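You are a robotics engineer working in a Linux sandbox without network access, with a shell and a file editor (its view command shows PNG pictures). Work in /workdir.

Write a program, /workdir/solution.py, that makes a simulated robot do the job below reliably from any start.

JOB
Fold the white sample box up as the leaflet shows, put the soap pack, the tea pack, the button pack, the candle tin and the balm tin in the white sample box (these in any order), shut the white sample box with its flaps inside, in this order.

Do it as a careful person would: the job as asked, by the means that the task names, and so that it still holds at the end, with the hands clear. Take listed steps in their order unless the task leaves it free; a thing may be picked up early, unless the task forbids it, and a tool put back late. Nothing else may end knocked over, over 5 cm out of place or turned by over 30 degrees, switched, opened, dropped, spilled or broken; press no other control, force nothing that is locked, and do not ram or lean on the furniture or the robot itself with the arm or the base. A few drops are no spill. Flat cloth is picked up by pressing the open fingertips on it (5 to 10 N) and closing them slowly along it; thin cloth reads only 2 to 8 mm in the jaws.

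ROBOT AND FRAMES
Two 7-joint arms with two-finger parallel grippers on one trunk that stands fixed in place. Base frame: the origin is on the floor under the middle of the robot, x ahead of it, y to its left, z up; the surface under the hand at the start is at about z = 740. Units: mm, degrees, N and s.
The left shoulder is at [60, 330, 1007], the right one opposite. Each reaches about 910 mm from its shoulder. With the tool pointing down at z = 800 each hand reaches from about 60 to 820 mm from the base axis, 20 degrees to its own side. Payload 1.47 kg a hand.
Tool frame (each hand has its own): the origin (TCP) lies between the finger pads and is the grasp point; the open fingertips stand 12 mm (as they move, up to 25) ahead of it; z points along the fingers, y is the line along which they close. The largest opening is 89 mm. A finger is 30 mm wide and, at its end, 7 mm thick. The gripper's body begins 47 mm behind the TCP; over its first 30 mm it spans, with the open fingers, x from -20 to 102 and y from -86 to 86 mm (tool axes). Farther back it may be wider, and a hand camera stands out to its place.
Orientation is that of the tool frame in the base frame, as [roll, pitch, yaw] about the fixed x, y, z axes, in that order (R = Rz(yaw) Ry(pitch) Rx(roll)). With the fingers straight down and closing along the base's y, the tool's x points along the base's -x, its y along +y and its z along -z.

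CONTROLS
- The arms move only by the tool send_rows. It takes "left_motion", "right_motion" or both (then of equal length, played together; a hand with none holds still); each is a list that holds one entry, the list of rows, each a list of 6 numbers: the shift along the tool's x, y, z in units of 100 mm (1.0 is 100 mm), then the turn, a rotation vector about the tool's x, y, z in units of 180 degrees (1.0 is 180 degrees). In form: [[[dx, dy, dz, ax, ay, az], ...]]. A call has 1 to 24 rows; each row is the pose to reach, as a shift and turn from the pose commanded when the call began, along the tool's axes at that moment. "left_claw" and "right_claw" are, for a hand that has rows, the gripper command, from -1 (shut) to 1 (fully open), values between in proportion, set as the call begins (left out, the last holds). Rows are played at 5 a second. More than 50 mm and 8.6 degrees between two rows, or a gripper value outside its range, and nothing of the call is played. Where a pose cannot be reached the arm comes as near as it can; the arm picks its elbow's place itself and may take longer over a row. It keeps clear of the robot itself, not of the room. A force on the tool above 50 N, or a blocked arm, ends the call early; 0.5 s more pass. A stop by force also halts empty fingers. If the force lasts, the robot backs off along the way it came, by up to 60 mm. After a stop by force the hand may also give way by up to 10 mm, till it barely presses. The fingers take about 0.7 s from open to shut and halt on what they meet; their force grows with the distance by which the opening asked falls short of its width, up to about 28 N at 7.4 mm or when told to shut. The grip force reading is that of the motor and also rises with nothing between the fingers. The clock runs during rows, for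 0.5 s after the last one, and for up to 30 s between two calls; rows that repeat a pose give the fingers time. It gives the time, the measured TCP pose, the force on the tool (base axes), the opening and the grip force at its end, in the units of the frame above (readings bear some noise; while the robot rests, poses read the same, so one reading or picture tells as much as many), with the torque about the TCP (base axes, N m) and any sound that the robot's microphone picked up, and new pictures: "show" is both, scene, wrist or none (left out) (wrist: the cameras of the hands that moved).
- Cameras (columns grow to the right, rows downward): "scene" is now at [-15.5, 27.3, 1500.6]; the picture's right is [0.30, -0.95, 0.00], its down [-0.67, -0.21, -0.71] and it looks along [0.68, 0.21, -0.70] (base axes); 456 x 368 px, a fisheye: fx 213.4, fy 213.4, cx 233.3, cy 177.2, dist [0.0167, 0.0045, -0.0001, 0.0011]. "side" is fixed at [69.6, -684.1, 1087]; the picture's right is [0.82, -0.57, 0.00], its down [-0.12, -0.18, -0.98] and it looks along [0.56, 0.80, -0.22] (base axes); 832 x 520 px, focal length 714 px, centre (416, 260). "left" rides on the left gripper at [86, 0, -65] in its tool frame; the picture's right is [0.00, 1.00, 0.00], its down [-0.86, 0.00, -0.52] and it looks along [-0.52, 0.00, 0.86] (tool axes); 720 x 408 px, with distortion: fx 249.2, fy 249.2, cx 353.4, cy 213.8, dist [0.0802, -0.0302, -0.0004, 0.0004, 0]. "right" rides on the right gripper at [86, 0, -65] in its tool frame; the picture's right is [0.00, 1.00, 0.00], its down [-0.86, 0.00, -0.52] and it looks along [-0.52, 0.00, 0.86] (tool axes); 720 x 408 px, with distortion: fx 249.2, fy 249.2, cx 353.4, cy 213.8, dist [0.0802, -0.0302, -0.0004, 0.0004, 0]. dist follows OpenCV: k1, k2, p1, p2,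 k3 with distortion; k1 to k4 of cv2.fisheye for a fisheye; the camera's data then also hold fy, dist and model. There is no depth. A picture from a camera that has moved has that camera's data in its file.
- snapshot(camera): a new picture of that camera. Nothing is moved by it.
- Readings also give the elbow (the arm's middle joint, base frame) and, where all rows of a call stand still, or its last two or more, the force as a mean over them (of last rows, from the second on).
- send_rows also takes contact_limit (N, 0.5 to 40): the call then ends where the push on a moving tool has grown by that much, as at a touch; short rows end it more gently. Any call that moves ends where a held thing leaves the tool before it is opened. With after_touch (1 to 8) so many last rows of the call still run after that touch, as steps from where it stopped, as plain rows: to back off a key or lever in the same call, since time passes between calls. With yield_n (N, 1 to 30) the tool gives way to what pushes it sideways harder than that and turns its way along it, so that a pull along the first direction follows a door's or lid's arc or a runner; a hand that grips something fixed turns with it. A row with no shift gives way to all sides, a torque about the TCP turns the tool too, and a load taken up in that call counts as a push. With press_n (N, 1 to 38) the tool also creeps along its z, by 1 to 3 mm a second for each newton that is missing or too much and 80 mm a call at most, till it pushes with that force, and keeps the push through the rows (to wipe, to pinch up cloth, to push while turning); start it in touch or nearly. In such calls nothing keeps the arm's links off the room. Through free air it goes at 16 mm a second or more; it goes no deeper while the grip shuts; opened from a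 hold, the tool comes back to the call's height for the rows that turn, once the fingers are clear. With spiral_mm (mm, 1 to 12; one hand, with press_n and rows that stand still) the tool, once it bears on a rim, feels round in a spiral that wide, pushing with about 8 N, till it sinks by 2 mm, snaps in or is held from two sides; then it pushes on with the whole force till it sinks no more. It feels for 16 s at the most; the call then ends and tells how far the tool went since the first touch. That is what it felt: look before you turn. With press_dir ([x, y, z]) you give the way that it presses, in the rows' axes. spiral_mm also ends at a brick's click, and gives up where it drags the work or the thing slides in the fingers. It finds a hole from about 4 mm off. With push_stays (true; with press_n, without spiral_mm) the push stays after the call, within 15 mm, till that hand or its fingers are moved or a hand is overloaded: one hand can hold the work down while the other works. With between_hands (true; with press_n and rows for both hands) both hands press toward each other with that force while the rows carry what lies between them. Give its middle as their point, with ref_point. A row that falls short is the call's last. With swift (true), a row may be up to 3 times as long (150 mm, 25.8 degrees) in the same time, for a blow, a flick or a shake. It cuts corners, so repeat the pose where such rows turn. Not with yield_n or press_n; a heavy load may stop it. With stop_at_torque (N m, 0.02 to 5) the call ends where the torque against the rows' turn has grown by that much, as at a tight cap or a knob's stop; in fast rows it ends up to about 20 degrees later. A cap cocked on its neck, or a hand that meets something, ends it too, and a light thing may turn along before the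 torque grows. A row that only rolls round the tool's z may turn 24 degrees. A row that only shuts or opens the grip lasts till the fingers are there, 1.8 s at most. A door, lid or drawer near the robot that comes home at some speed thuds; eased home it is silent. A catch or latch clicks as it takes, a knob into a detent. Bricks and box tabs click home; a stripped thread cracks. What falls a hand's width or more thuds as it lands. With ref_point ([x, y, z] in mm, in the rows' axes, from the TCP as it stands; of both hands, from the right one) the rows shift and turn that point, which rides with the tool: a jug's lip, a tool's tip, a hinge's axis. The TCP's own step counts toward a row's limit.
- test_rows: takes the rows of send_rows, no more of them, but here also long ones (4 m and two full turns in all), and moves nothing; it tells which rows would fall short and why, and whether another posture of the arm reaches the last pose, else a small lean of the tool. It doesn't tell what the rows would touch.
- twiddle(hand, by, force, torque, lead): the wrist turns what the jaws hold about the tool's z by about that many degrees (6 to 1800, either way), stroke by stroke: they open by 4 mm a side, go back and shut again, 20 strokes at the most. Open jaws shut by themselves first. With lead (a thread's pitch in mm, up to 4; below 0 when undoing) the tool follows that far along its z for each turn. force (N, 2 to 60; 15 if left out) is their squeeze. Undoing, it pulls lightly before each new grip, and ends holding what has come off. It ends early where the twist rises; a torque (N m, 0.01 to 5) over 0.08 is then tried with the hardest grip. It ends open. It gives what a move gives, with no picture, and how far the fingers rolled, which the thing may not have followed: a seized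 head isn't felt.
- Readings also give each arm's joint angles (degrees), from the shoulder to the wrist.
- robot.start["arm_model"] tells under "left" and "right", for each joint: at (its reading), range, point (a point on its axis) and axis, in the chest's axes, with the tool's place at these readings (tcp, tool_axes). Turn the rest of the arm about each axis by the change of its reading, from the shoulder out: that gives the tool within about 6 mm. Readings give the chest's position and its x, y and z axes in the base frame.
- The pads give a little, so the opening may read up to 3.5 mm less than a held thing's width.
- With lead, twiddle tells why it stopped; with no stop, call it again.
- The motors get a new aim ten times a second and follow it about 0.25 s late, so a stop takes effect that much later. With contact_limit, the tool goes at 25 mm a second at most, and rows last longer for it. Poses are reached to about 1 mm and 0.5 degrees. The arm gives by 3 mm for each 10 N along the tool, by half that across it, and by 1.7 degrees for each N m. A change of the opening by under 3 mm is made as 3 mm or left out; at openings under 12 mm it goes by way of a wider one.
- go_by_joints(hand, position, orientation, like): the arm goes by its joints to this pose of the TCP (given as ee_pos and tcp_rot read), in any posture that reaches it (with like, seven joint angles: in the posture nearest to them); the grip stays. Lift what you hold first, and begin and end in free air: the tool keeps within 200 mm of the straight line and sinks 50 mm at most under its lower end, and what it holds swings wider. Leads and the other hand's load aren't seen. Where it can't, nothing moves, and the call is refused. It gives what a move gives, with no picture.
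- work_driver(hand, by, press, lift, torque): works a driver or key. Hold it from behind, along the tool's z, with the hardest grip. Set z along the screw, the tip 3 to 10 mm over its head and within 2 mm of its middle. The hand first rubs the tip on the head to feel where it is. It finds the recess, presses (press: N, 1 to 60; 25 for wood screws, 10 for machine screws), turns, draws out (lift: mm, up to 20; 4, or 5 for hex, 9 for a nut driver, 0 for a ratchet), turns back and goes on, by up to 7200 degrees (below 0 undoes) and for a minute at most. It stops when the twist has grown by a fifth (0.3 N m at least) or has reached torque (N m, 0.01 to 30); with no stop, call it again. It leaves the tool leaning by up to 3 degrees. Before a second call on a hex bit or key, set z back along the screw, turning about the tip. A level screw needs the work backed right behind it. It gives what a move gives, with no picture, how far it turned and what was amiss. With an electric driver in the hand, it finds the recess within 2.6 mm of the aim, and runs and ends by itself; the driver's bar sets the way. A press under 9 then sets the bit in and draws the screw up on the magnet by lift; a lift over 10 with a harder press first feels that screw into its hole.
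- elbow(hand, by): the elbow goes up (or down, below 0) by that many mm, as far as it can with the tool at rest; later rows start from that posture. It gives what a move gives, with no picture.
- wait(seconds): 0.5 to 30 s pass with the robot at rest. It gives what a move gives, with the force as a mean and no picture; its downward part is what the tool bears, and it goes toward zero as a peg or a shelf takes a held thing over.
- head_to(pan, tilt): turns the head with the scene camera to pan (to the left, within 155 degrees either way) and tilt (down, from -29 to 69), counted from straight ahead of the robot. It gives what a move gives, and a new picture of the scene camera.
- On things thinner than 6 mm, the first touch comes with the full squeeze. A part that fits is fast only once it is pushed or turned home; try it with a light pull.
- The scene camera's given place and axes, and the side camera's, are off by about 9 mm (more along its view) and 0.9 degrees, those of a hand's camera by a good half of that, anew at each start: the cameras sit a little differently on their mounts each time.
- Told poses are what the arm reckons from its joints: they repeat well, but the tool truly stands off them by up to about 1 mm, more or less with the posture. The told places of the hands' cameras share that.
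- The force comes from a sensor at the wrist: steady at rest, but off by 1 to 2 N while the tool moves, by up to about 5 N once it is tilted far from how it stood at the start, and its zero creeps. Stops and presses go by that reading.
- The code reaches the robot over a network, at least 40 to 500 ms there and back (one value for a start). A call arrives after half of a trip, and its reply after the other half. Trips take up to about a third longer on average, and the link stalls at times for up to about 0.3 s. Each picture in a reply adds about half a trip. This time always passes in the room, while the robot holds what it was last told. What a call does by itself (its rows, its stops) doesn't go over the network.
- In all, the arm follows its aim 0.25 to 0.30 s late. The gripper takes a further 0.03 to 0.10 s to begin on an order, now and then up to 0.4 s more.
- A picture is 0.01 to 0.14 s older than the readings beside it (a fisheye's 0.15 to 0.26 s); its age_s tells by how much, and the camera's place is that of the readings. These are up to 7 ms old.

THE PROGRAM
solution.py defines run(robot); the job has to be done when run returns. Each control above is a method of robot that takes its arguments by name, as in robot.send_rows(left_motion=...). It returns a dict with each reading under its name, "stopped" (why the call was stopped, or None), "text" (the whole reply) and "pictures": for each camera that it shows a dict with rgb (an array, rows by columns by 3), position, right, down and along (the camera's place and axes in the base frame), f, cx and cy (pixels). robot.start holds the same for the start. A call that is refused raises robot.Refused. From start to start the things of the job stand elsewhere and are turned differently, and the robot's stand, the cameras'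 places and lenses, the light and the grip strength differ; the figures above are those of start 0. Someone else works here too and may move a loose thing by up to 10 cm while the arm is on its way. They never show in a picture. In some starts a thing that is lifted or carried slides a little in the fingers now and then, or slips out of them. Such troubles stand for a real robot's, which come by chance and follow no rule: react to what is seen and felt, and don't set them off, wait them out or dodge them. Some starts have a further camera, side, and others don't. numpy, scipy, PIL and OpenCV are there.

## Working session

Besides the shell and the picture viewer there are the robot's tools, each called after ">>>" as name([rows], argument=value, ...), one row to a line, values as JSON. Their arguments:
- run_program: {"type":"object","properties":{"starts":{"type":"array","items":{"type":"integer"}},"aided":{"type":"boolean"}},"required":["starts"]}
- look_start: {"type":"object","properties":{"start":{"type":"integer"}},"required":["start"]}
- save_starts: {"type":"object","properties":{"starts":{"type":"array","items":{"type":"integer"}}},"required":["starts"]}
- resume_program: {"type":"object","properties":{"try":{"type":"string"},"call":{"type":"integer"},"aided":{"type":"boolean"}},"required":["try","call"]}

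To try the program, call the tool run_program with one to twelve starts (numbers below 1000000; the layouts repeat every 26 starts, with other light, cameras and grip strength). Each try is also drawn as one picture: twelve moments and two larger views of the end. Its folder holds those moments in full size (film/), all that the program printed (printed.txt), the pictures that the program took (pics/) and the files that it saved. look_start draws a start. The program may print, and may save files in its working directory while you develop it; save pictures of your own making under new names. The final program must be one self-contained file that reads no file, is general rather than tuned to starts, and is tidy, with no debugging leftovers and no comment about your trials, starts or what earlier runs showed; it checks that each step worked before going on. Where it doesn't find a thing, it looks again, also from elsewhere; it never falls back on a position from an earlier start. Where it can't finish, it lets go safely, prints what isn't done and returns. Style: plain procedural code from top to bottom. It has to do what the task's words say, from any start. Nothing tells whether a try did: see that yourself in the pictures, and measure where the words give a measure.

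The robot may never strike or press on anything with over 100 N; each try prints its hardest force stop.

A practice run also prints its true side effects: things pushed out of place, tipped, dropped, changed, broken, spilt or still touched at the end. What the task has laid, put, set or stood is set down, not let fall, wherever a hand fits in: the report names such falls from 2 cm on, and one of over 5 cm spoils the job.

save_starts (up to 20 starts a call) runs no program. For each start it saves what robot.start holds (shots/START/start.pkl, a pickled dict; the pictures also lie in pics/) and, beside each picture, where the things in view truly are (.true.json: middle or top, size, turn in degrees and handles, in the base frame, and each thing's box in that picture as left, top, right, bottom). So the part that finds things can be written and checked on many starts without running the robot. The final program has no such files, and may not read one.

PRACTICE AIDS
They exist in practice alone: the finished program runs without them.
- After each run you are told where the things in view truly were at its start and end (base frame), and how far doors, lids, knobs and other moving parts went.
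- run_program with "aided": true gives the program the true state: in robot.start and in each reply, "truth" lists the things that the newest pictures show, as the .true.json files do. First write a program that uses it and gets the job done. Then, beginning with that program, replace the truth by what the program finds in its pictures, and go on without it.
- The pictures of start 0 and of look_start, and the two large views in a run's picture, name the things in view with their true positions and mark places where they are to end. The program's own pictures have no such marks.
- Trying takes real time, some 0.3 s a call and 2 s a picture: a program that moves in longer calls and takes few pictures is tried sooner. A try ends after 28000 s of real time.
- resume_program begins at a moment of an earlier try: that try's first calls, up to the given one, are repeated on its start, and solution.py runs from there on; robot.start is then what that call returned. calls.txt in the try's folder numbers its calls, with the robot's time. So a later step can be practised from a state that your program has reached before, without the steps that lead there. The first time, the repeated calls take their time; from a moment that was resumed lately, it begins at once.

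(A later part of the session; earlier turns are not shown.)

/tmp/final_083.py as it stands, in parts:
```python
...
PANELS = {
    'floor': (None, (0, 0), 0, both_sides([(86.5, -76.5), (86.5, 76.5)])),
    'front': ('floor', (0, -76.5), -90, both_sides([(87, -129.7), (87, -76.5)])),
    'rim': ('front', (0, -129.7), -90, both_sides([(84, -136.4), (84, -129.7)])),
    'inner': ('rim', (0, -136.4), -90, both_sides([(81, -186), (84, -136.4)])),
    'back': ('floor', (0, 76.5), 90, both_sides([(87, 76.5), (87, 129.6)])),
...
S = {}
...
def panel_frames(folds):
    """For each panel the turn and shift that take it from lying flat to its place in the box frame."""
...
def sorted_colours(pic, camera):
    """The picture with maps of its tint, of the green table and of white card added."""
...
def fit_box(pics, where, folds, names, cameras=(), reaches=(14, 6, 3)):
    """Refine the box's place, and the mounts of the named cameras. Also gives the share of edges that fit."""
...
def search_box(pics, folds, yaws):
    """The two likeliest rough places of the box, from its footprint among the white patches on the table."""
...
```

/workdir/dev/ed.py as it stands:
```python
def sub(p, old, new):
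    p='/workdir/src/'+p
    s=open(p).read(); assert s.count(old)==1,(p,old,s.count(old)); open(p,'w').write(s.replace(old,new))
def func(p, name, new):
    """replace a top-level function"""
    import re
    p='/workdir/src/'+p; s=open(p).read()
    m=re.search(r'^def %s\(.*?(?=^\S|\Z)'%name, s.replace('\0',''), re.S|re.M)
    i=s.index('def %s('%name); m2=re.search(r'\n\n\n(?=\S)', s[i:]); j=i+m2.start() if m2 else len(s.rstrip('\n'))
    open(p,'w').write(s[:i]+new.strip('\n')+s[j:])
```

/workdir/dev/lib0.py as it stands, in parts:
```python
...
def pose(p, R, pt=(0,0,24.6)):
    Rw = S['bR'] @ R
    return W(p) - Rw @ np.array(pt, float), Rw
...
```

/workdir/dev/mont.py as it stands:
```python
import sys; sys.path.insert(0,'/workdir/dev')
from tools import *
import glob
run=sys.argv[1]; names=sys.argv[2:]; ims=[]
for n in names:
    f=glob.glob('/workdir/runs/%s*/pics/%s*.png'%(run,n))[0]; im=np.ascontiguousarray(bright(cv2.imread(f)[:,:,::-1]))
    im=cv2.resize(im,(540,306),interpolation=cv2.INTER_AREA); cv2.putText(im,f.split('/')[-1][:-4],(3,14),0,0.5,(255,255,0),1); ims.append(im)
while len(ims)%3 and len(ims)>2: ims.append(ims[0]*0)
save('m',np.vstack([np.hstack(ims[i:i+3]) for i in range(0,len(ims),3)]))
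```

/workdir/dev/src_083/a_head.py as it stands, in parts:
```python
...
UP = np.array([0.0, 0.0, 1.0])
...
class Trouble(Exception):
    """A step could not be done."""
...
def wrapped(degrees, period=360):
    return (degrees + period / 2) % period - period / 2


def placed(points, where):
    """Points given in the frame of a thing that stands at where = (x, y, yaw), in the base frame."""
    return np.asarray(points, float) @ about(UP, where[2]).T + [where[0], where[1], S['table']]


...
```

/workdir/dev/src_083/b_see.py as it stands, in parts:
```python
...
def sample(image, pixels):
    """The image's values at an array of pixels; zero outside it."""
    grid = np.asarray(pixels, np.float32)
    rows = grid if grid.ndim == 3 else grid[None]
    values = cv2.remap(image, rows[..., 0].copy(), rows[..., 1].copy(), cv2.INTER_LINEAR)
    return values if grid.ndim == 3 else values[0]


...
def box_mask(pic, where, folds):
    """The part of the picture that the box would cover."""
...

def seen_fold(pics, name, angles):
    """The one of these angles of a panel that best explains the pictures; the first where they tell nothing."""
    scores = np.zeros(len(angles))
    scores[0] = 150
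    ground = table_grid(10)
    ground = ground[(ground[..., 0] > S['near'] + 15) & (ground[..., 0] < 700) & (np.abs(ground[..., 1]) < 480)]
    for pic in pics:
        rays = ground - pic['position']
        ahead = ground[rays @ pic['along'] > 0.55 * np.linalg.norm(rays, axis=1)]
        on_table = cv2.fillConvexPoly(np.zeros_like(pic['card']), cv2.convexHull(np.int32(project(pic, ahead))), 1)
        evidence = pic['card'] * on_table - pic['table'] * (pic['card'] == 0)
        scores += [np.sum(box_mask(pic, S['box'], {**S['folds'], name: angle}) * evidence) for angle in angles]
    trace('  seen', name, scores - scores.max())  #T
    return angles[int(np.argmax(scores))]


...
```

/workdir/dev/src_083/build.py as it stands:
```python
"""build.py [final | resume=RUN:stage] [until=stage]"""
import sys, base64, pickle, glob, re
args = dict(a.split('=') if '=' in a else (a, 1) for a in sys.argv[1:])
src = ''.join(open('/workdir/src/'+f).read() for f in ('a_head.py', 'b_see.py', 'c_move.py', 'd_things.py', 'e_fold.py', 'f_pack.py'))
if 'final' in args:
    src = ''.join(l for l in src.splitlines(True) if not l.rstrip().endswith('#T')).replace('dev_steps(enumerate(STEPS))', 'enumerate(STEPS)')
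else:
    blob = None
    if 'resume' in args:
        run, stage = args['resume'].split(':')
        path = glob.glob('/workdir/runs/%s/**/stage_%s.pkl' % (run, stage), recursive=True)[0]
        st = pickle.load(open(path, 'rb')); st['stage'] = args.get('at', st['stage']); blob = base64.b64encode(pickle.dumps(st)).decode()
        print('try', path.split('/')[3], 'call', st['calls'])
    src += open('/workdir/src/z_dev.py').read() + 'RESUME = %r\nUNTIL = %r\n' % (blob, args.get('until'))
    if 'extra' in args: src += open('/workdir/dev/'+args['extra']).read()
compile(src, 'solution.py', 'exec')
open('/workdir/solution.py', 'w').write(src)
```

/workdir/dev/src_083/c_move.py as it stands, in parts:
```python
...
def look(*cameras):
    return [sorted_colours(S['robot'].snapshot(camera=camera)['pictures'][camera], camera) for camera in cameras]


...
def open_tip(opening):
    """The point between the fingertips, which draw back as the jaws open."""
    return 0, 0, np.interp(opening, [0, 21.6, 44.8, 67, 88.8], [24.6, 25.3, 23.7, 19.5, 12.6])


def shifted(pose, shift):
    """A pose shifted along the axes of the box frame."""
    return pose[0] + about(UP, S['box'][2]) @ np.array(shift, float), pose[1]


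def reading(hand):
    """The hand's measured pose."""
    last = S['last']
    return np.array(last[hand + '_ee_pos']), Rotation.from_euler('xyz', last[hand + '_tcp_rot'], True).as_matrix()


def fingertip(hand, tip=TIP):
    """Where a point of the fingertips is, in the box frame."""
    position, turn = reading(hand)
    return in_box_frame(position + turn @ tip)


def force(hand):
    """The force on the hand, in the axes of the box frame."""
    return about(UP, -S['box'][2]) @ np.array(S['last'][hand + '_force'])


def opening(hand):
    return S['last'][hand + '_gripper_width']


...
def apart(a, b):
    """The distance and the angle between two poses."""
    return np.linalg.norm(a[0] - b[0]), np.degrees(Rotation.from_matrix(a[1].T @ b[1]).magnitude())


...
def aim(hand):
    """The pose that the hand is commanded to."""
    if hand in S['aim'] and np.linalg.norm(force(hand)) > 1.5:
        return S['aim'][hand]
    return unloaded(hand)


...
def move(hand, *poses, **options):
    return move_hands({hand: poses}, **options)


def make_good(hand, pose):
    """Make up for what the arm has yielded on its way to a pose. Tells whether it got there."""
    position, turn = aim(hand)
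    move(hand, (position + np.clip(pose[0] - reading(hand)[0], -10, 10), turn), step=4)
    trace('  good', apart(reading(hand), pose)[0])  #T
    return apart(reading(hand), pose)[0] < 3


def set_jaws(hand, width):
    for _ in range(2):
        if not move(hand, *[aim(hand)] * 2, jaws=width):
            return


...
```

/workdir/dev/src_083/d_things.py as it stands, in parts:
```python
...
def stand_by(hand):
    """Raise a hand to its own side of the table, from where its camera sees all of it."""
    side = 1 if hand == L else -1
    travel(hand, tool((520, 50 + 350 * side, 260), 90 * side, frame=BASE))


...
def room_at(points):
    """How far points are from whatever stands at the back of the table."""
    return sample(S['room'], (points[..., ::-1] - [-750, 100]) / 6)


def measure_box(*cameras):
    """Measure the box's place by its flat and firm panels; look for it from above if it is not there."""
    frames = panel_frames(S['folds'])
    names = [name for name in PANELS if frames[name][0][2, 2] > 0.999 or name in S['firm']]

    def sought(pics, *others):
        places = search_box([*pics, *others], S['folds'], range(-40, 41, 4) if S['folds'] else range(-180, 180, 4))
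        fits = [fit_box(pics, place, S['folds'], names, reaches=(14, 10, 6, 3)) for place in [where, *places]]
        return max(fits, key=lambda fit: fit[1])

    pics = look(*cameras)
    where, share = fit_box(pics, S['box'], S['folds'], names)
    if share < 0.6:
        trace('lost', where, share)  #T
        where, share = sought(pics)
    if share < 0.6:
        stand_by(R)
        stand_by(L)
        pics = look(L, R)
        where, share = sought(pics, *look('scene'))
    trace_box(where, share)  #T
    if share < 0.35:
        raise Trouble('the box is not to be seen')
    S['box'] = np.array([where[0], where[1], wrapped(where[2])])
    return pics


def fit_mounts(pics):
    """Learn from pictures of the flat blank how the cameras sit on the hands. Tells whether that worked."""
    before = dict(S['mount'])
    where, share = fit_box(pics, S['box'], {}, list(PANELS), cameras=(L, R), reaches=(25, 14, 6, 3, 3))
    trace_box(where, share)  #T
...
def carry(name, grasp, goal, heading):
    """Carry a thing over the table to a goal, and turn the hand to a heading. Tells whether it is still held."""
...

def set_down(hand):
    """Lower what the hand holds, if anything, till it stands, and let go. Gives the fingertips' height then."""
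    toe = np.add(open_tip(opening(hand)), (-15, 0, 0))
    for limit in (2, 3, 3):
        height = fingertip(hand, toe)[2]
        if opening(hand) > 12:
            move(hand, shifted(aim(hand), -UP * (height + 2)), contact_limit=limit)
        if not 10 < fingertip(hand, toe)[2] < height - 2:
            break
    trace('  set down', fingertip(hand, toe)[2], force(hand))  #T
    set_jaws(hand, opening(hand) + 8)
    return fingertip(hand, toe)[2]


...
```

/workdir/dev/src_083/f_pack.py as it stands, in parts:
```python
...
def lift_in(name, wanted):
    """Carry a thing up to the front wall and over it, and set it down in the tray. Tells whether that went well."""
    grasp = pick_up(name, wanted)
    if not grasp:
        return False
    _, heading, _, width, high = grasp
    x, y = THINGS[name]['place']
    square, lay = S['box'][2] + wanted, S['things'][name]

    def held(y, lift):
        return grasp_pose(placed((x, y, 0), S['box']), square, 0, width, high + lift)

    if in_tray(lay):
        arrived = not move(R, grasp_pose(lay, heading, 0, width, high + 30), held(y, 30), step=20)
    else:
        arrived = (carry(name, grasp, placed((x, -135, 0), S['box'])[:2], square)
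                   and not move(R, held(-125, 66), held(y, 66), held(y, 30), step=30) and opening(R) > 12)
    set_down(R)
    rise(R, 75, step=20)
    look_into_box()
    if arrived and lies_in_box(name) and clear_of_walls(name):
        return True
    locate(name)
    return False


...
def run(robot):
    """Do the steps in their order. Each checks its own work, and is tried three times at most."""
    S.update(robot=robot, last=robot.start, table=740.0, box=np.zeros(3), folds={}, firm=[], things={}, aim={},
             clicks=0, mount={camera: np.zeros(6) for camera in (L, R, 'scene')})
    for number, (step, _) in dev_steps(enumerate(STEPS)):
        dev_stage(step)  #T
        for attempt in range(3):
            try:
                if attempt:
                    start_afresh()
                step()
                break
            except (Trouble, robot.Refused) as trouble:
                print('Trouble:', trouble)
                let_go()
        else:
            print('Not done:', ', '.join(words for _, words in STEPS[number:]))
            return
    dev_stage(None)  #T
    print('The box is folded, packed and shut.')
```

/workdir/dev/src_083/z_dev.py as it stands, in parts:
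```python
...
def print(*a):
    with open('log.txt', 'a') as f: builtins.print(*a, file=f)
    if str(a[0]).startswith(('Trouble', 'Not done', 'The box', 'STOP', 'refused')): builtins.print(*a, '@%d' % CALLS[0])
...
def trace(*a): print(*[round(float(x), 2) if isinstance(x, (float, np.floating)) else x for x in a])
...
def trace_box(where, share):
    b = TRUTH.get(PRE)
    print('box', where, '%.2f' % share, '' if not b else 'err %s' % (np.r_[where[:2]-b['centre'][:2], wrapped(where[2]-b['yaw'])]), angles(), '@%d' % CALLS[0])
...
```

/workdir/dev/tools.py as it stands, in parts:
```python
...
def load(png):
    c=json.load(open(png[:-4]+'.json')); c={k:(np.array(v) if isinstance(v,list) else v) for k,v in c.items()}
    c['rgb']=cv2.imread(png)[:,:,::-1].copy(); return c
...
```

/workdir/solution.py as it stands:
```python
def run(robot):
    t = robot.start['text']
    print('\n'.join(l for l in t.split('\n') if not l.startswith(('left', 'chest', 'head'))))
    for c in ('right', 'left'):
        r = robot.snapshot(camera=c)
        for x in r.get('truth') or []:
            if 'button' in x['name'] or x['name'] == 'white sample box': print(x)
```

>>> resume_program(try="083_start61", call=454, aided=true)

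```text
start 61: the program ran to its end; ended at 905 s after 2 calls; force stops 0; side effects: sample button is still touched; picture: runs/085_start61/film.png
truly, at the start (base frame, mm): white sample box middle [518.0, 163.0, 741.0], turned 64.0 degrees; soap pack middle [719.0, -222.0, 749.0], turned 110.0 degrees; white sample box inside top [516.0, 164.0, 743.0], turned 64.0 degrees; tea pack middle [461.0, -155.0, 749.0], turned 119.0 degrees; button pack middle [798.0, -128.0, 748.0], turned 56.0 degrees; candle tin middle [672.0, -130.0, 749.0], turned -166.0 degrees; balm tin middle [550.0, -227.0, 749.0], turned 48.0 degrees; white sample box left back ear middle [376.0, 106.0, 741.0], turned to 0.0 degrees (shut 90.0, open 0.0); white sample box left lid wing middle [289.0, 160.0, 741.0], turned to 0.0 degrees (shut 90.0, open 0.0); white sample box back wall middle [425.0, 208.0, 741.0], turned to -0.0 degrees (shut 90.0, open 0.0); white sample box left side middle [468.0, 61.0, 741.0], turned to -0.0 degrees (shut 90.0, open 0.0); white sample box lid middle [337.0, 250.0, 741.0], turned to 0.0 degrees (shut 90.0, open 0.0); white sample box left front ear middle [561.0, 16.0, 741.0], turned to -0.0 degrees (shut 90.0, open 0.0); white sample box lid flap middle [252.0, 291.0, 741.0], turned to 0.0 degrees (shut 90.0, open 0.0); white sample box right back ear middle [475.0, 309.0, 741.0], turned to 0.0 degrees (shut 90.0, open 0.0); white sample box right lid wing middle [378.0, 344.0, 741.0], turned to 0.0 degrees (shut 90.0, open 0.0)
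truly, at the end (base frame, mm): white sample box middle [473.0, -139.0, 741.0], turned 1.0 degrees; soap pack middle [417.0, -166.0, 752.0], turned 91.0 degrees; white sample box inside top [473.0, -138.0, 743.0], turned 1.0 degrees; tea pack middle [525.0, -164.0, 752.0], turned 91.0 degrees; button pack middle [692.0, -302.0, 749.0], turned 44.0 degrees; candle tin middle [438.0, -105.0, 752.0], turned 170.0 degrees; balm tin middle [505.0, -101.0, 752.0], turned 29.0 degrees; white sample box lid flap middle [468.0, 72.0, 888.0], turned to 84.0 degrees (shut 90.0, open 0.0); white sample box right front ear middle [532.0, -212.0, 768.0], turned to 89.6 degrees (shut 90.0, open 0.0); white sample box right side middle [560.0, -138.0, 768.0], turned to 89.2 degrees (shut 90.0, open 0.0); white sample box lid middle [469.0, 31.0, 823.0], turned to 0.0 degrees (shut 90.0, open 0.0); white sample box left lid wing middle [387.0, 19.0, 841.0], turned to 88.5 degrees (shut 90.0, open 0.0); white sample box right lid wing middle [551.0, 22.0, 841.0], turned to 89.5 degrees (shut 90.0, open 0.0); white sample box front wall middle [474.0, -216.0, 768.0], turned to 89.5 degrees (shut 90.0, open 0.0); white sample box wall top middle [474.0, -213.0, 795.0], turned to 89.3 degrees (shut 90.0, open 0.0); white sample box inner wall middle [474.0, -209.0, 768.0], turned to 89.9 degrees (shut 90.0, open 0.0)
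truly, parts that move: white sample box left back ear turns from 90 (shut) to 0 (open) degrees: 0 at the start, -29.8 to 153.3 on the way, 89.5 at the end; white sample box left lid wing turns from 90 (shut) to 0 (open) degrees: 0 at the start, 0 to 148.9 on the way, 88.5 at the end; white sample box back wall turns from 90 (shut) to 0 (open) degrees: -0 at the start, -0.5 to 41.5 on the way, 41.2 at the end; white sample box left side turns from 90 (shut) to 0 (open) degrees: -0 at the start, -0 to 147.3 on the way, 89.2 at the end; white sample box lid turns from 90 (shut) to 0 (open) degrees: 0 at the start, -0.4 to 12.3 on the way, 0 at the end; white sample box left front ear turns from 90 (shut) to 0 (open) degrees: -0 at the start, -29.9 to 150.8 on the way, 89.6 at the end; white sample box lid flap turns from 90 (shut) to 0 (open) degrees: 0 at the start, 0 to 141.2 on the way, 84 at the end; white sample box right back ear turns from 90 (shut) to 0 (open) degrees: 0 at the start, -20.1 to 151.9 on the way, 89 at the end
time_s: 904.9
right_ee_pos: [692.9, -300.9, 769.4]
right_tcp_rot: [179.7, 0.0, 43.9]
right_force: [-0.6, 0.0, 0.5]
right_mean force: [-0.66, -0.12, 0.32]
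right_torque: [0.01, -0.09, 0.0]
right_gripper_width: 35.6
right_finger_force: 28.2
right_joint angles: [1.0, 45.1, 2.1, 84.9, -2.2, 49.8, -39.9]
right_elbow: [304.2, -324.0, 1176.9]
right joints allow a turn about the tool's z of: [240.0, -160.0]
{'name': 'white sample box', 'centre': [473.0, -139.0, 741.0], 'size': [173.0, 153.0, 3.0], 'yaw': 1.0, 'tilt': 0, 'foot_top_z': [740.0, 743.0]}
{'name': 'button pack', 'centre': [692.0, -302.0, 749.0], 'size': [50.0, 36.0, 17.0], 'yaw': 44.0, 'tilt': 0, 'foot_top_z': [740.0, 757.0]}
{'name': 'white sample box', 'centre': [473.0, -139.0, 741.0], 'size': [173.0, 153.0, 3.0], 'yaw': 1.0, 'tilt': 0, 'foot_top_z': [740.0, 743.0]}
{'name': 'button pack', 'centre': [692.0, -302.0, 749.0], 'size': [50.0, 36.0, 17.0], 'yaw': 44.0, 'tilt': 0, 'foot_top_z': [740.0, 757.0]}
```

```bash
cd /workdir/runs; tail -62 083_start58/calls.txt | head -40 | awk '{printf "%s:%s:%s ", $1,$2,substr($4,1,4)}'; echo; ls 083_start58/pics | grep png | tail -14 | tr '\n' ' '; grep -h "STOP" 078*/log.txt | cut -c1-90; grep -h "set down" 078*/log.txt | awk '{printf "%.0f ", $3}'
```

```text
410:880.3:send 411:880.5:snap 412:882.0:send 413:882.2:snap 414:884.4:send 415:885.7:send 416:887.1:send 417:888.5:send 418:890.1:send 419:891.4:send 420:893.0:send 421:894.4:send 422:896.3:send 423:898.3:go_b 424:899.6:send 425:899.9:snap 426:901.3:send 427:904.9:send 428:906.7:send 429:910.3:send 430:912.9:send 431:914.1:send 432:915.7:send 433:917.3:send 434:920.7:send 435:922.9:send 436:923.1:snap 437:924.5:send 438:924.8:snap 439:926.3:send 440:926.5:snap 441:927.9:send 442:928.2:snap 443:929.6:send 444:929.8:snap 445:931.3:send 446:931.5:snap 447:932.9:send 448:933.1:snap 449:935.1:send 
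446_right.png 451_right.png 463_right.png 465_right.png 477_right.png 489_right.png 491_right.png 493_right.png 495_right.png 497_right.png 499_right.png 501_right.png 521_left.png 522_right.png STOP @26 stopped in row 15 (right hand): the held thing left the tool; the commanded pose 
STOP @158 stopped in row 3 (left hand): the force on the tool passed its limit at 50 N (th
STOP @93 stopped in row 14 (left hand): the force on the tool passed its limit at 50 N (th
STOP @274 stopped in row 3 (right hand): the held thing left the tool; the commanded pose 
STOP @270 stopped in row 3 (right hand): the held thing left the tool; the commanded pose 
STOP @273 stopped in row 3 (right hand): the held thing left the tool; the commanded pose 
STOP @254 stopped in row 3 (right hand): the held thing left the tool; the commanded pose 
STOP @257 stopped in row 3 (right hand): the held thing left the tool; the commanded pose 
5 6 5 6 5 8 8 7 8 8 5 6 5 6 5 8 9 16 8 8 34 5 5 6 6 8 9 16 8 8 5 6 5 6 5 8 8 8 8 9 5 5 5 15 4 8 7 7 8 8 6 5 5 5 7 8 7 8 8 5 5 6 5 5 8 8 8 9 9 5 6 6 5 8 10 7 8 8 5 5 4 4 5 8 8 8 8 9 6 5 6 5 6 8 8 8 8 8 5 5 6 5 5 8 9 8 8 8 5 6 5 5 5 7 8 8 8 8 
```

```bash
cd /workdir; cat > dev/t_meas.py <<'E'
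import sys, json, pickle, numpy as np, cv2
src=open(sys.argv[1] if len(sys.argv)>1 else '/tmp/final_083.py').read(); exec(src)
np.set_printoptions(precision=1, suppress=True)
def ld(run, n):
    import glob
    png=glob.glob('/workdir/runs/%s/pics/%s_*.png'%(run,n))[0]
    c=json.load(open(png[:-4]+'.json')); c['rgb']=cv2.imread(png)[:,:,::-1].copy(); return sorted_colours(c, png.split('_')[-1][:-4])
st=pickle.load(open('/workdir/runs/078_start53/stage_pack.pkl','rb')); S.update(st); S['mount']={c:np.zeros(6) for c in S['mount']}
S['box']=np.array([473,-139,1.0])
frames = panel_frames(S['folds'])
names = [name for name in PANELS if frames[name][0][2, 2] > 0.999 or name in S['firm']]
print(S['folds'], names)
for ns in (['516'], ['526','527']):
    pics=[ld('083_start61',n) for n in ns]
    print(fit_box(pics,S['box'],S['folds'],names))
    for place in search_box(pics, S['folds'], range(-40, 41, 4)):
        print(place, fit_box(pics, place, S['folds'], names, reaches=(14, 10, 6, 3)))
    print('true', fit_box(pics, (467,-63,9), S['folds'], names))
E
python3 dev/t_meas.py; cd runs; python3 ../dev/mont.py 083_start61 516 526 527
```

```text
{('side', 1): 89, ('ear', 1, -1): 90, ('ear', 1, 1): 90, ('side', -1): 89, ('ear', -1, -1): 90, ('ear', -1, 1): 90, 'front': 90, 'rim': 84, 'inner': 96, ('wing', -1): 88, ('wing', 1): 88, 'flap': 84, 'back': 36} ['floor', 'front', ('side', -1), ('side', 1)]
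(array([472.3, 178.4,   8.2]), 0.0)
[874.  84. -12.] (array([910.9,  74.7,   1.4]), 1.0)
[496. -72.  40.] (array([476.4, -66.8,  12.3]), 0.0)
true (array([462.6, -60.7,   8.9]), 0.6299212598425197)
(array([ 473.2, -112.8,    9.2]), 0.43243243243243246)
[874. 162. -12.] (array([906.5, 145.9,   2.7]), 0.43026706231454004)
[ 484. -102.   20.] (array([ 473.3, -112.8,    9.2]), 0.4269230769230769)
true (array([463. , -54.3,   9.1]), 0.7594339622641509)
```

View /workdir/v/m.png

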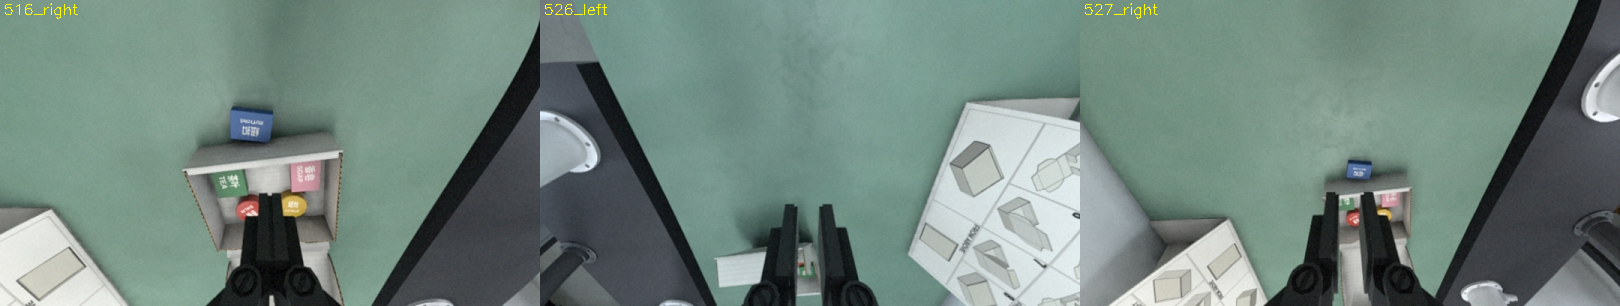

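```bash
cd /workdir/runs; awk '$4!="send_rows"{printf "%s:%s:%s ", $1,$2,substr($4,1,4)}' 083_start62/calls.txt | cut -c500-2400; echo; ls 083_start62/pics | grep png | tr '\n' ' ' | sed 's/.png//g; s/_left/L/g; s/_right/R/g'
```

```text
118:194.6:go_b 119:194.6:snap 120:194.8:snap 132:224.3:wait 135:229.0:snap 136:229.1:snap 143:249.9:wait 146:254.3:snap 147:254.4:snap 154:274.5:wait 157:278.9:snap 158:279.1:snap 164:290.4:go_b 166:297.2:go_b 167:297.2:snap 168:297.3:snap 170:303.5:go_b 172:308.0:go_b 173:308.1:snap 174:308.2:snap 181:329.4:wait 184:333.9:snap 185:334.0:snap 197:363.4:wait 200:367.9:snap 201:368.0:snap 204:378.3:go_b 211:402.7:wait 216:408.7:snap 217:408.8:snap 224:433.6:wait 229:439.6:snap 230:439.7:snap 237:464.0:wait 242:470.2:snap 243:470.3:snap 250:494.5:wait 255:500.5:snap 256:500.6:snap 261:510.2:snap 262:510.3:snap 276:543.7:wait 299:580.1:snap 300:580.2:snap 308:592.3:snap 309:592.4:snap 311:599.3:go_b 323:629.6:wait 326:634.1:snap 327:634.2:snap 339:664.8:wait 342:669.3:snap 343:669.4:snap 346:679.8:go_b 358:709.6:wait 361:714.0:snap 362:714.1:snap 370:735.1:wait 374:742.9:snap 375:743.0:snap 379:760.6:wait 385:770.1:snap 388:772.5:snap 390:776.3:go_b 392:777.6:snap 403:797.7:snap 405:798.8:snap 407:802.6:go_b 409:803.9:snap 420:824.8:snap 422:826.0:snap 424:830.2:go_b 426:831.4:snap 437:850.7:snap 439:851.9:snap 441:855.2:go_b 443:856.5:snap 454:875.2:snap 456:876.3:snap 466:890.2:go_b 468:892.2:snap 479:914.3:snap 481:915.4:snap 483:916.5:snap 485:917.7:snap 487:918.8:snap 489:919.9:snap 491:921.0:snap 506:970.4:wait 508:983.2:wait 509:983.2:snap 510:983.3:snap 512:986.4:go_b 514:988.7:go_b 

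000L 000R 000_scene 000_side 001L 002R 009R 010_scene 019L 020R 021_scene 022_scene 027R 041R 055R 069R 083R 095R 110L 120L 123L 125L 127L 133R 136R 138R 146L 147R 165R 166L 178R 179L 190R 191L 201L 202R 208L 209R 220R 221L 237L 238R 255L 256R 269L 270R 284L 285R 298L 299R 304L 305R 345R 346L 354R 355L 373L 374R 390R 391L 410L 411R 424L 425R 436R 439R 443R 454R 456R 461R 472R 474R 478R 490R 492R 496R 507R 509R 522R 533R 535R 537R 539R 541R 543R 545R 564L 565R 
```

```bash
cd /workdir/runs; python3 ../dev/mont.py 083_start62 166 178 179 190 191 201 202 208 209 220 221 237
```

```text
(no output)
```

View /workdir/v/m.png

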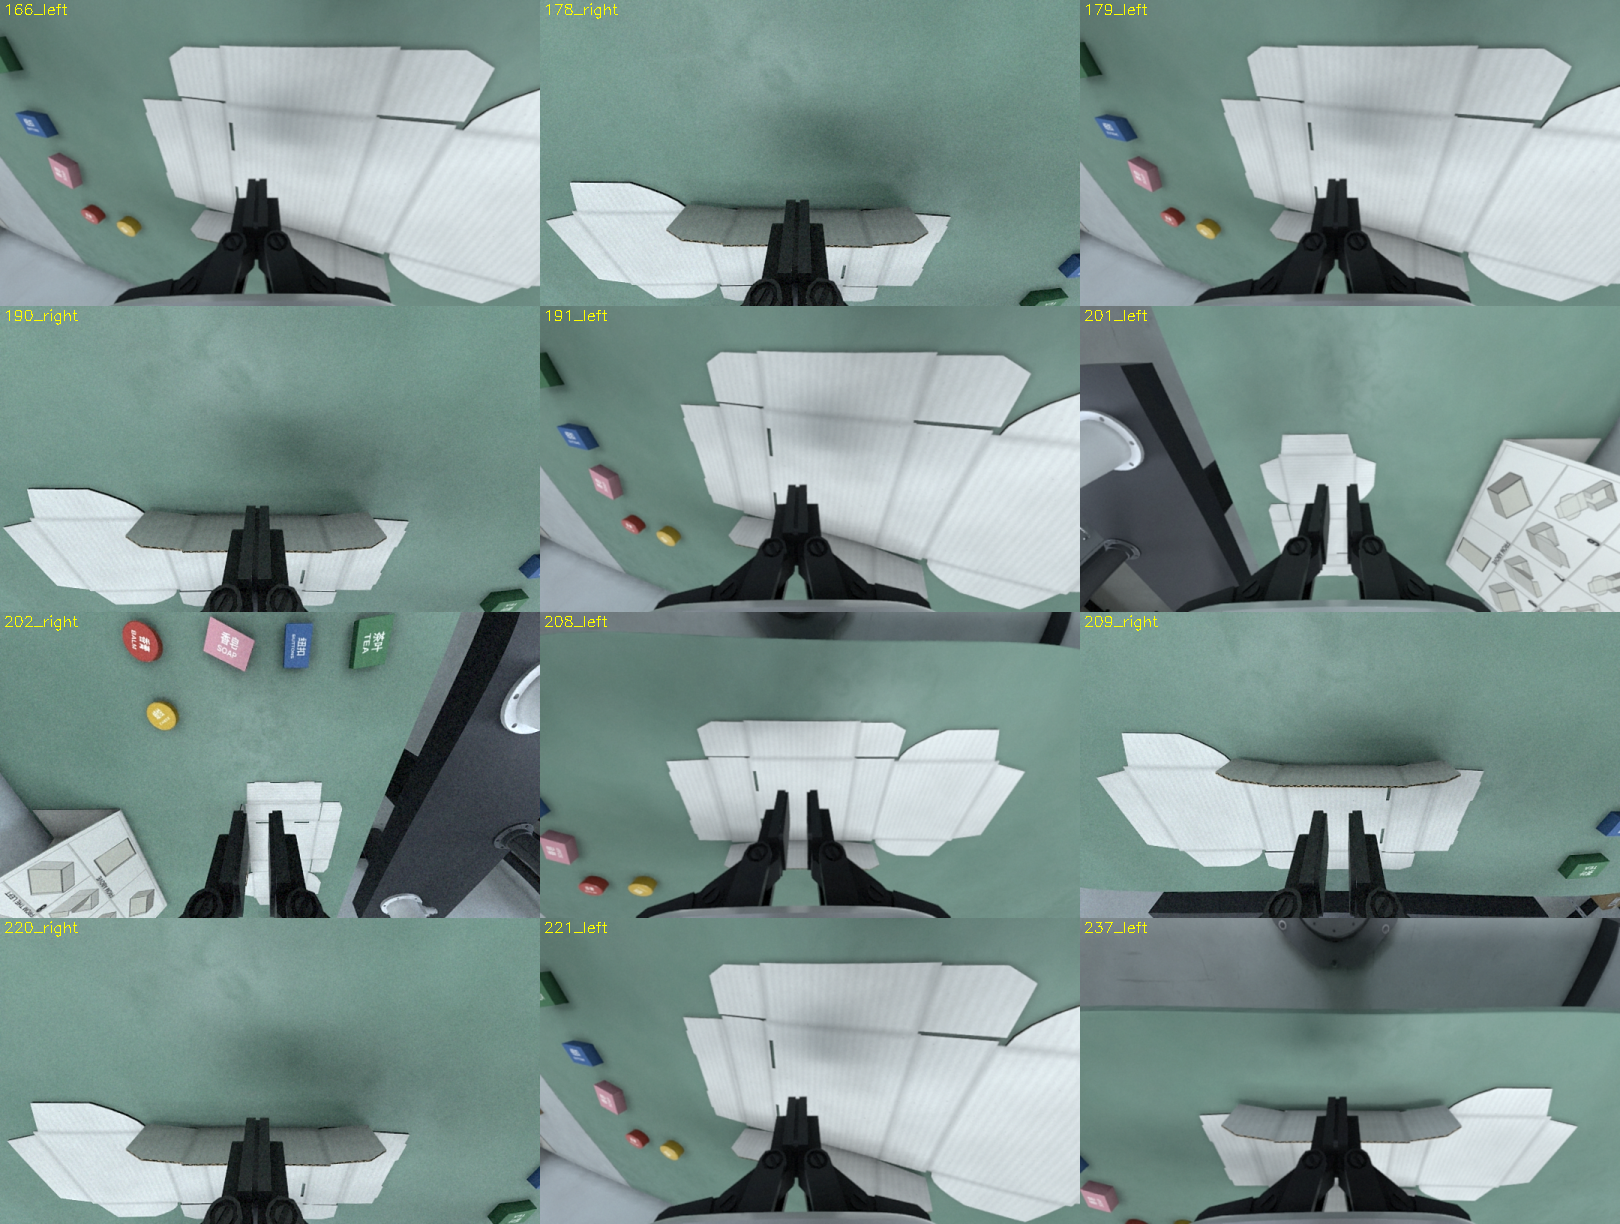

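```bash
cd /workdir/runs; for f in 06[4-9]*/log.txt 078*/log.txt; do grep -B1 "^  over" $f | grep -v "^--" | paste - - | awk '{printf "%s", $2; for(i=3;i<=NF;i++) if ($i ~ /^(RS|LS|LW|RW|FL)=/) printf "(%s)", $i; printf " "}'; echo; done | tail -32
```

```text
3.31(RS=144) 2.66(RS=144) 0.69(LS=146) 0.62(LW=147) 0.88(RW=148) 0.97(FL=140) 
3.46(RS=143) 2.23(RS=144) 1.49(LS=147) 1.18(LW=144) 0.93 1.06(RW=151) 0.84(FL=143) 
3.44(RS=144) 2.8(RS=144) 1.06(LS=145) 0.37(LW=148) 0.64(RW=151) 0.73(FL=143) 
3.32(RS=143) 2.49(RS=144) 1.32(LS=146) 0.91(LW=147) 1.0(RW=150) 0.14(FL=142) 
3.33(RS=143) 2.47(RS=144) 0.88(LS=145) 0.51(LW=148) 0.84(RW=148) 0.3(FL=141) 
3.18(RS=143) 2.36(RS=144) 0.92(LS=146) 0.19(LW=148) 0.58(RW=150) 1.0(FL=142) 
0.3(LW=148) 


3.58(RS=143) 2.74(RS=145) 0.71(LS=145) 0.39(LW=148) 0.29(RW=149) 0.61(FL=141) 
3.45(RS=142) 2.78(RS=144) 1.81(LS=147) 0.62(LW=148) 0.22(RW=147) 0.53(FL=143) 
3.37(RS=143) 2.51(RS=144) 1.3(LS=147) 0.89(LW=148) 0.18(RW=149) 0.74(FL=144) 
3.64(RS=143) 2.69(RS=144) 1.24(LS=146) 0.24(LW=150) 1.01(RW=152) 0.57(FL=141) 
3.71(RS=143) 2.62(RS=144) 0.72(LS=146) 0.51(LW=149) 0.36(RW=151) 0.56(FL=142) 
2.94(RS=142) 1.57(LS=147) 0.58(LW=5) 0.8(LW=146) 1.15(RW=150) 0.7(FL=141) 
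3.52(RS=143) 2.1(RS=144) 0.94(LS=146) 0.8(LW=148) 0.98(RW=150) 0.54(FL=142) 
3.57(RS=143) 1.97(RS=143) 1.11(LS=146) 0.9(LW=148) 1.99(RW=153) 0.59(FL=142) 
3.64(RS=142) 2.64(RS=144) 1.65(LS=147) 0.46(LW=147) 0.71(RW=149) 0.27(FL=142) 
3.21(RS=143) 2.39(RS=145) 1.21(LS=146) 0.52(LW=149) 0.87(RW=152) 0.74(FL=141) 

3.59(RS=143) 2.43(RS=144) 1.32(LS=146) 0.93(LW=150) 0.84(RW=150) 0.4(FL=142) 
3.29(RS=142) 2.76(RS=143) 1.46(LS=146) 0.35(LW=150) 1.12(RW=150) 0.53(FL=142) 
3.6(RS=142) 2.41(RS=144) 0.89(LS=146) 0.65(LW=2) 0.71(LW=147) 1.1(RW=150) 0.84(FL=141) 
3.49(RS=143) 2.61(RS=145) 1.2(LS=146) 0.74(LW=148) 0.83(RW=151) 0.55(FL=142) 
3.38(RS=142) 2.72(RS=144) 0.88(LS=145) 0.72(LW=147) 1.52(RW=147) 0.81(FL=142) 
3.26(RS=143) 2.62(RS=144) 1.35(LS=147) 1.58(LW=148) 0.22(RW=149) 0.18(FL=141) 
3.12(RS=142) 2.28(RS=143) 1.07(LS=146) 0.98(LW=150) 1.38(RW=151) 0.64(FL=142) 
3.53(RS=143) 2.36(RS=144) 1.08(LS=146) 0.29(LW=148) 1.44(RW=150) 0.77(FL=144) 
3.53(RS=143) 2.64(RS=143) 0.96(LS=145) 0.8(LW=147) 0.46(RW=148) 0.69(FL=141) 
3.21(RS=142) 2.81(RS=144) 1.16(LS=147) 0.27(LW=149) 0.87(RW=152) 0.79(FL=142) 
3.46(RS=143) 2.14(RS=144) 0.97(LS=145) 0.43(LW=148) 0.73(RW=150) 0.36(FL=142) 
3.3(RS=143) 2.18(RS=145) 0.78(LS=145) 0.4(LW=4) 0.82(LW=146) 0.53(RW=148) 0.37(FL=140) 
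```

```bash
cd /workdir/src; python3 - <<'E'
import sys; sys.path.insert(0,'../dev')
from ed import *
func('c_move.py', 'make_good', '''
def make_good(hand, pose):
    """Make up for what the arm has yielded on its way to a pose. Tells whether it got there."""
    for _ in range(2):
        position, turn = aim(hand)
        move(hand, (position + np.clip(pose[0] - reading(hand)[0], -10, 10), turn), step=4)
        trace('  good', apart(reading(hand), pose)[0])  #T
        if apart(reading(hand), pose)[0] < 3:
            return True
    return False
''')
sub('b_see.py', '''def seen_fold(pics, name, angles):''', '''def search_near(pics, where, folds):
    """The rough place, uphill from where, at which the box covers most white card and least table."""
    def cover(place):
        return sum(np.sum(box_mask(pic, place, folds) * (pic['card'] - pic['table'])) for pic in pics)

    moves = np.vstack([np.zeros(3), np.diag([1, 1, 0.4]), -np.diag([1, 1, 0.4])])
    for step in [24] * 8 + [12] * 6 + [5] * 6:
        where = max(where + moves * step, key=cover)
    return where


def seen_fold(pics, name, angles):''')
func('d_things.py', 'measure_box', '''
def measure_box(*cameras):
    """Measure the box's place by its flat and firm panels; look for it from above if it is not there."""
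    frames = panel_frames(S['folds'])
    names = [name for name in PANELS if frames[name][0][2, 2] > 0.999 or name in S['firm']]

    def fitted(pics, place, reaches):
        where, share = fit_box(pics, place, S['folds'], names, reaches=reaches)
        return where, share * (room_at(where[None, :2])[0] > 40)

    def sought(pics, *others):
        places = search_box([*pics, *others], S['folds'], range(-40, 41, 4) if S['folds'] else range(-180, 180, 4))
        places += [where, search_near([*pics, *others], S['box'], S['folds'])]
        return max((fitted(pics, place, (14, 10, 6, 3)) for place in places), key=lambda fit: fit[1])

    pics = look(*cameras)
    where, share = fitted(pics, S['box'], (14, 6, 3))
    if share < 0.6:
        trace('lost', where, share)  #T
        where, share = sought(pics)
    if share < 0.6:
        stand_by(R)
        stand_by(L)
        pics = look(L, R)
        where, share = sought(pics, *look('scene'))
    trace_box(where, share)  #T
    if share < 0.35:
        raise Trouble('the box is not to be seen')
    S['box'] = np.array([where[0], where[1], wrapped(where[2])])
    return pics
''')
sub('f_pack.py', """             clicks=0, mount={camera: np.zeros(6) for camera in (L, R, 'scene')})""",
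"""             clicks=0, mount={camera: np.zeros(6) for camera in (L, R, 'scene')}, room=np.full((150, 250), 99.0))""")
func('d_things.py', 'set_down', '''
def lower(hand):
    """Lower what the hand holds, if anything, till it stands. Gives the fingertips' height then."""
    toe = np.add(open_tip(opening(hand)), (-15, 0, 0))
    for limit in (2, 3, 3):
        height = fingertip(hand, toe)[2]
        if opening(hand) > 12:
            move(hand, shifted(aim(hand), -UP * (height + 2)), contact_limit=limit)
        if not 10 < fingertip(hand, toe)[2] < height - 2:
            break
    trace('  set down', fingertip(hand, toe)[2], force(hand))  #T
    return fingertip(hand, toe)[2]


def set_down(hand):
    """Lower what the hand holds and let go of it. Gives the fingertips' height then."""
    height = lower(hand)
    set_jaws(hand, opening(hand) + 8)
    return height
''')
sub('f_pack.py', '''    """Carry a thing up to the front wall and over it, and set it down in the tray. Tells whether that went well."""''',
'''    """Carry a thing up to the front wall and over it, and set it down in the tray. Tells whether that went well.

    Before the wall it is touched down once: if it has slid in the fingers, it is left there to be taken anew.
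    """''')
sub('f_pack.py', '''        arrived = (carry(name, grasp, placed((x, -135, 0), S['box'])[:2], square)
                   and not move(R, held(-125, 66), held(y, 66), held(y, 30), step=30) and opening(R) > 12)''',
'''        arrived = (carry(name, grasp, placed((x, -140, 0), S['box'])[:2], square) and lower(R) < high + 8.5
                   and not move(R, held(-130, 69), held(y, 69), held(y, 30), step=30) and opening(R) > 12)''')
E
python3 build.py final; cd ..; cat >> dev/t_meas.py <<'E'
import time
for ns in (['516'], ['526','527']):
    pics=[ld('083_start61',n) for n in ns]
    for d in ((0,0,0),(-60,0,0),(60,10,-20),(0,150,10),(80,120,20)):
        t=time.time(); p=search_near(pics,S['box']+d,S['folds']); print(d, p, fit_box(pics,p,S['folds'],names,reaches=(14,10,6,3)), round(time.time()-t,1))
print(room_at(np.array([[910.,74],[780,50],[640,177]])), S['room'].dtype, S['room'].shape, sample(np.full((150,250),99.0), np.array([[3.,4]])))
E
python3 dev/t_meas.py solution.py | tail -11
```

```text
(0, 0, 0) [466.  -60.    8.6] (array([462.6, -60.8,   8.8]), 0.627906976744186) 0.4
(-60, 0, 0) [466.  -60.    8.6] (array([462.6, -60.8,   8.8]), 0.627906976744186) 0.4
(60, 10, -20) [466.  -62.    9.8] (array([462.6, -60.8,   8.9]), 0.6535433070866141) 0.4
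(0, 150, 10) [466.  -61.    8.2] (array([462.6, -60.9,   8.8]), 0.6640625) 0.4
(80, 120, 20) [464.  -60.    9.4] (array([462.6, -60.9,   8.9]), 0.65625) 0.4
(0, 0, 0) [468.  -74.    8.6] (array([463.1, -54.3,   9.1]), 0.7652582159624414) 0.7
(-60, 0, 0) [466.  -67.    9.8] (array([463.1, -54.3,   9.1]), 0.7699530516431925) 0.7
(60, 10, -20) [461. -69. -19.] (array([483.7, -82.3, -11.7]), 0.40625) 0.7
(0, 150, 10) [468. -70.   9.] (array([463.1, -54.3,   9.1]), 0.7652582159624414) 0.7
(80, 120, 20) [469.  -74.    9.4] (array([463.1, -54.2,   9.1]), 0.7652582159624414) 0.7
[  0.   26.7 147. ] float32 (150, 259) [99.]
```

```bash
cd /workdir; wc -l solution.py; awk 'length>120' solution.py | wc -l; grep -n "#T" solution.py | head; ls runs | tail -20
```

```text
1691 solution.py
0
078_start56
078_start57
079_start52
080_start52
081_start40
082_start40
083_start58
083_start59
083_start60
083_start61
083_start62
083_start63
083_start64
083_start65
083_start66
083_start67
083_start68
083_start69
084_start61
085_start61
```

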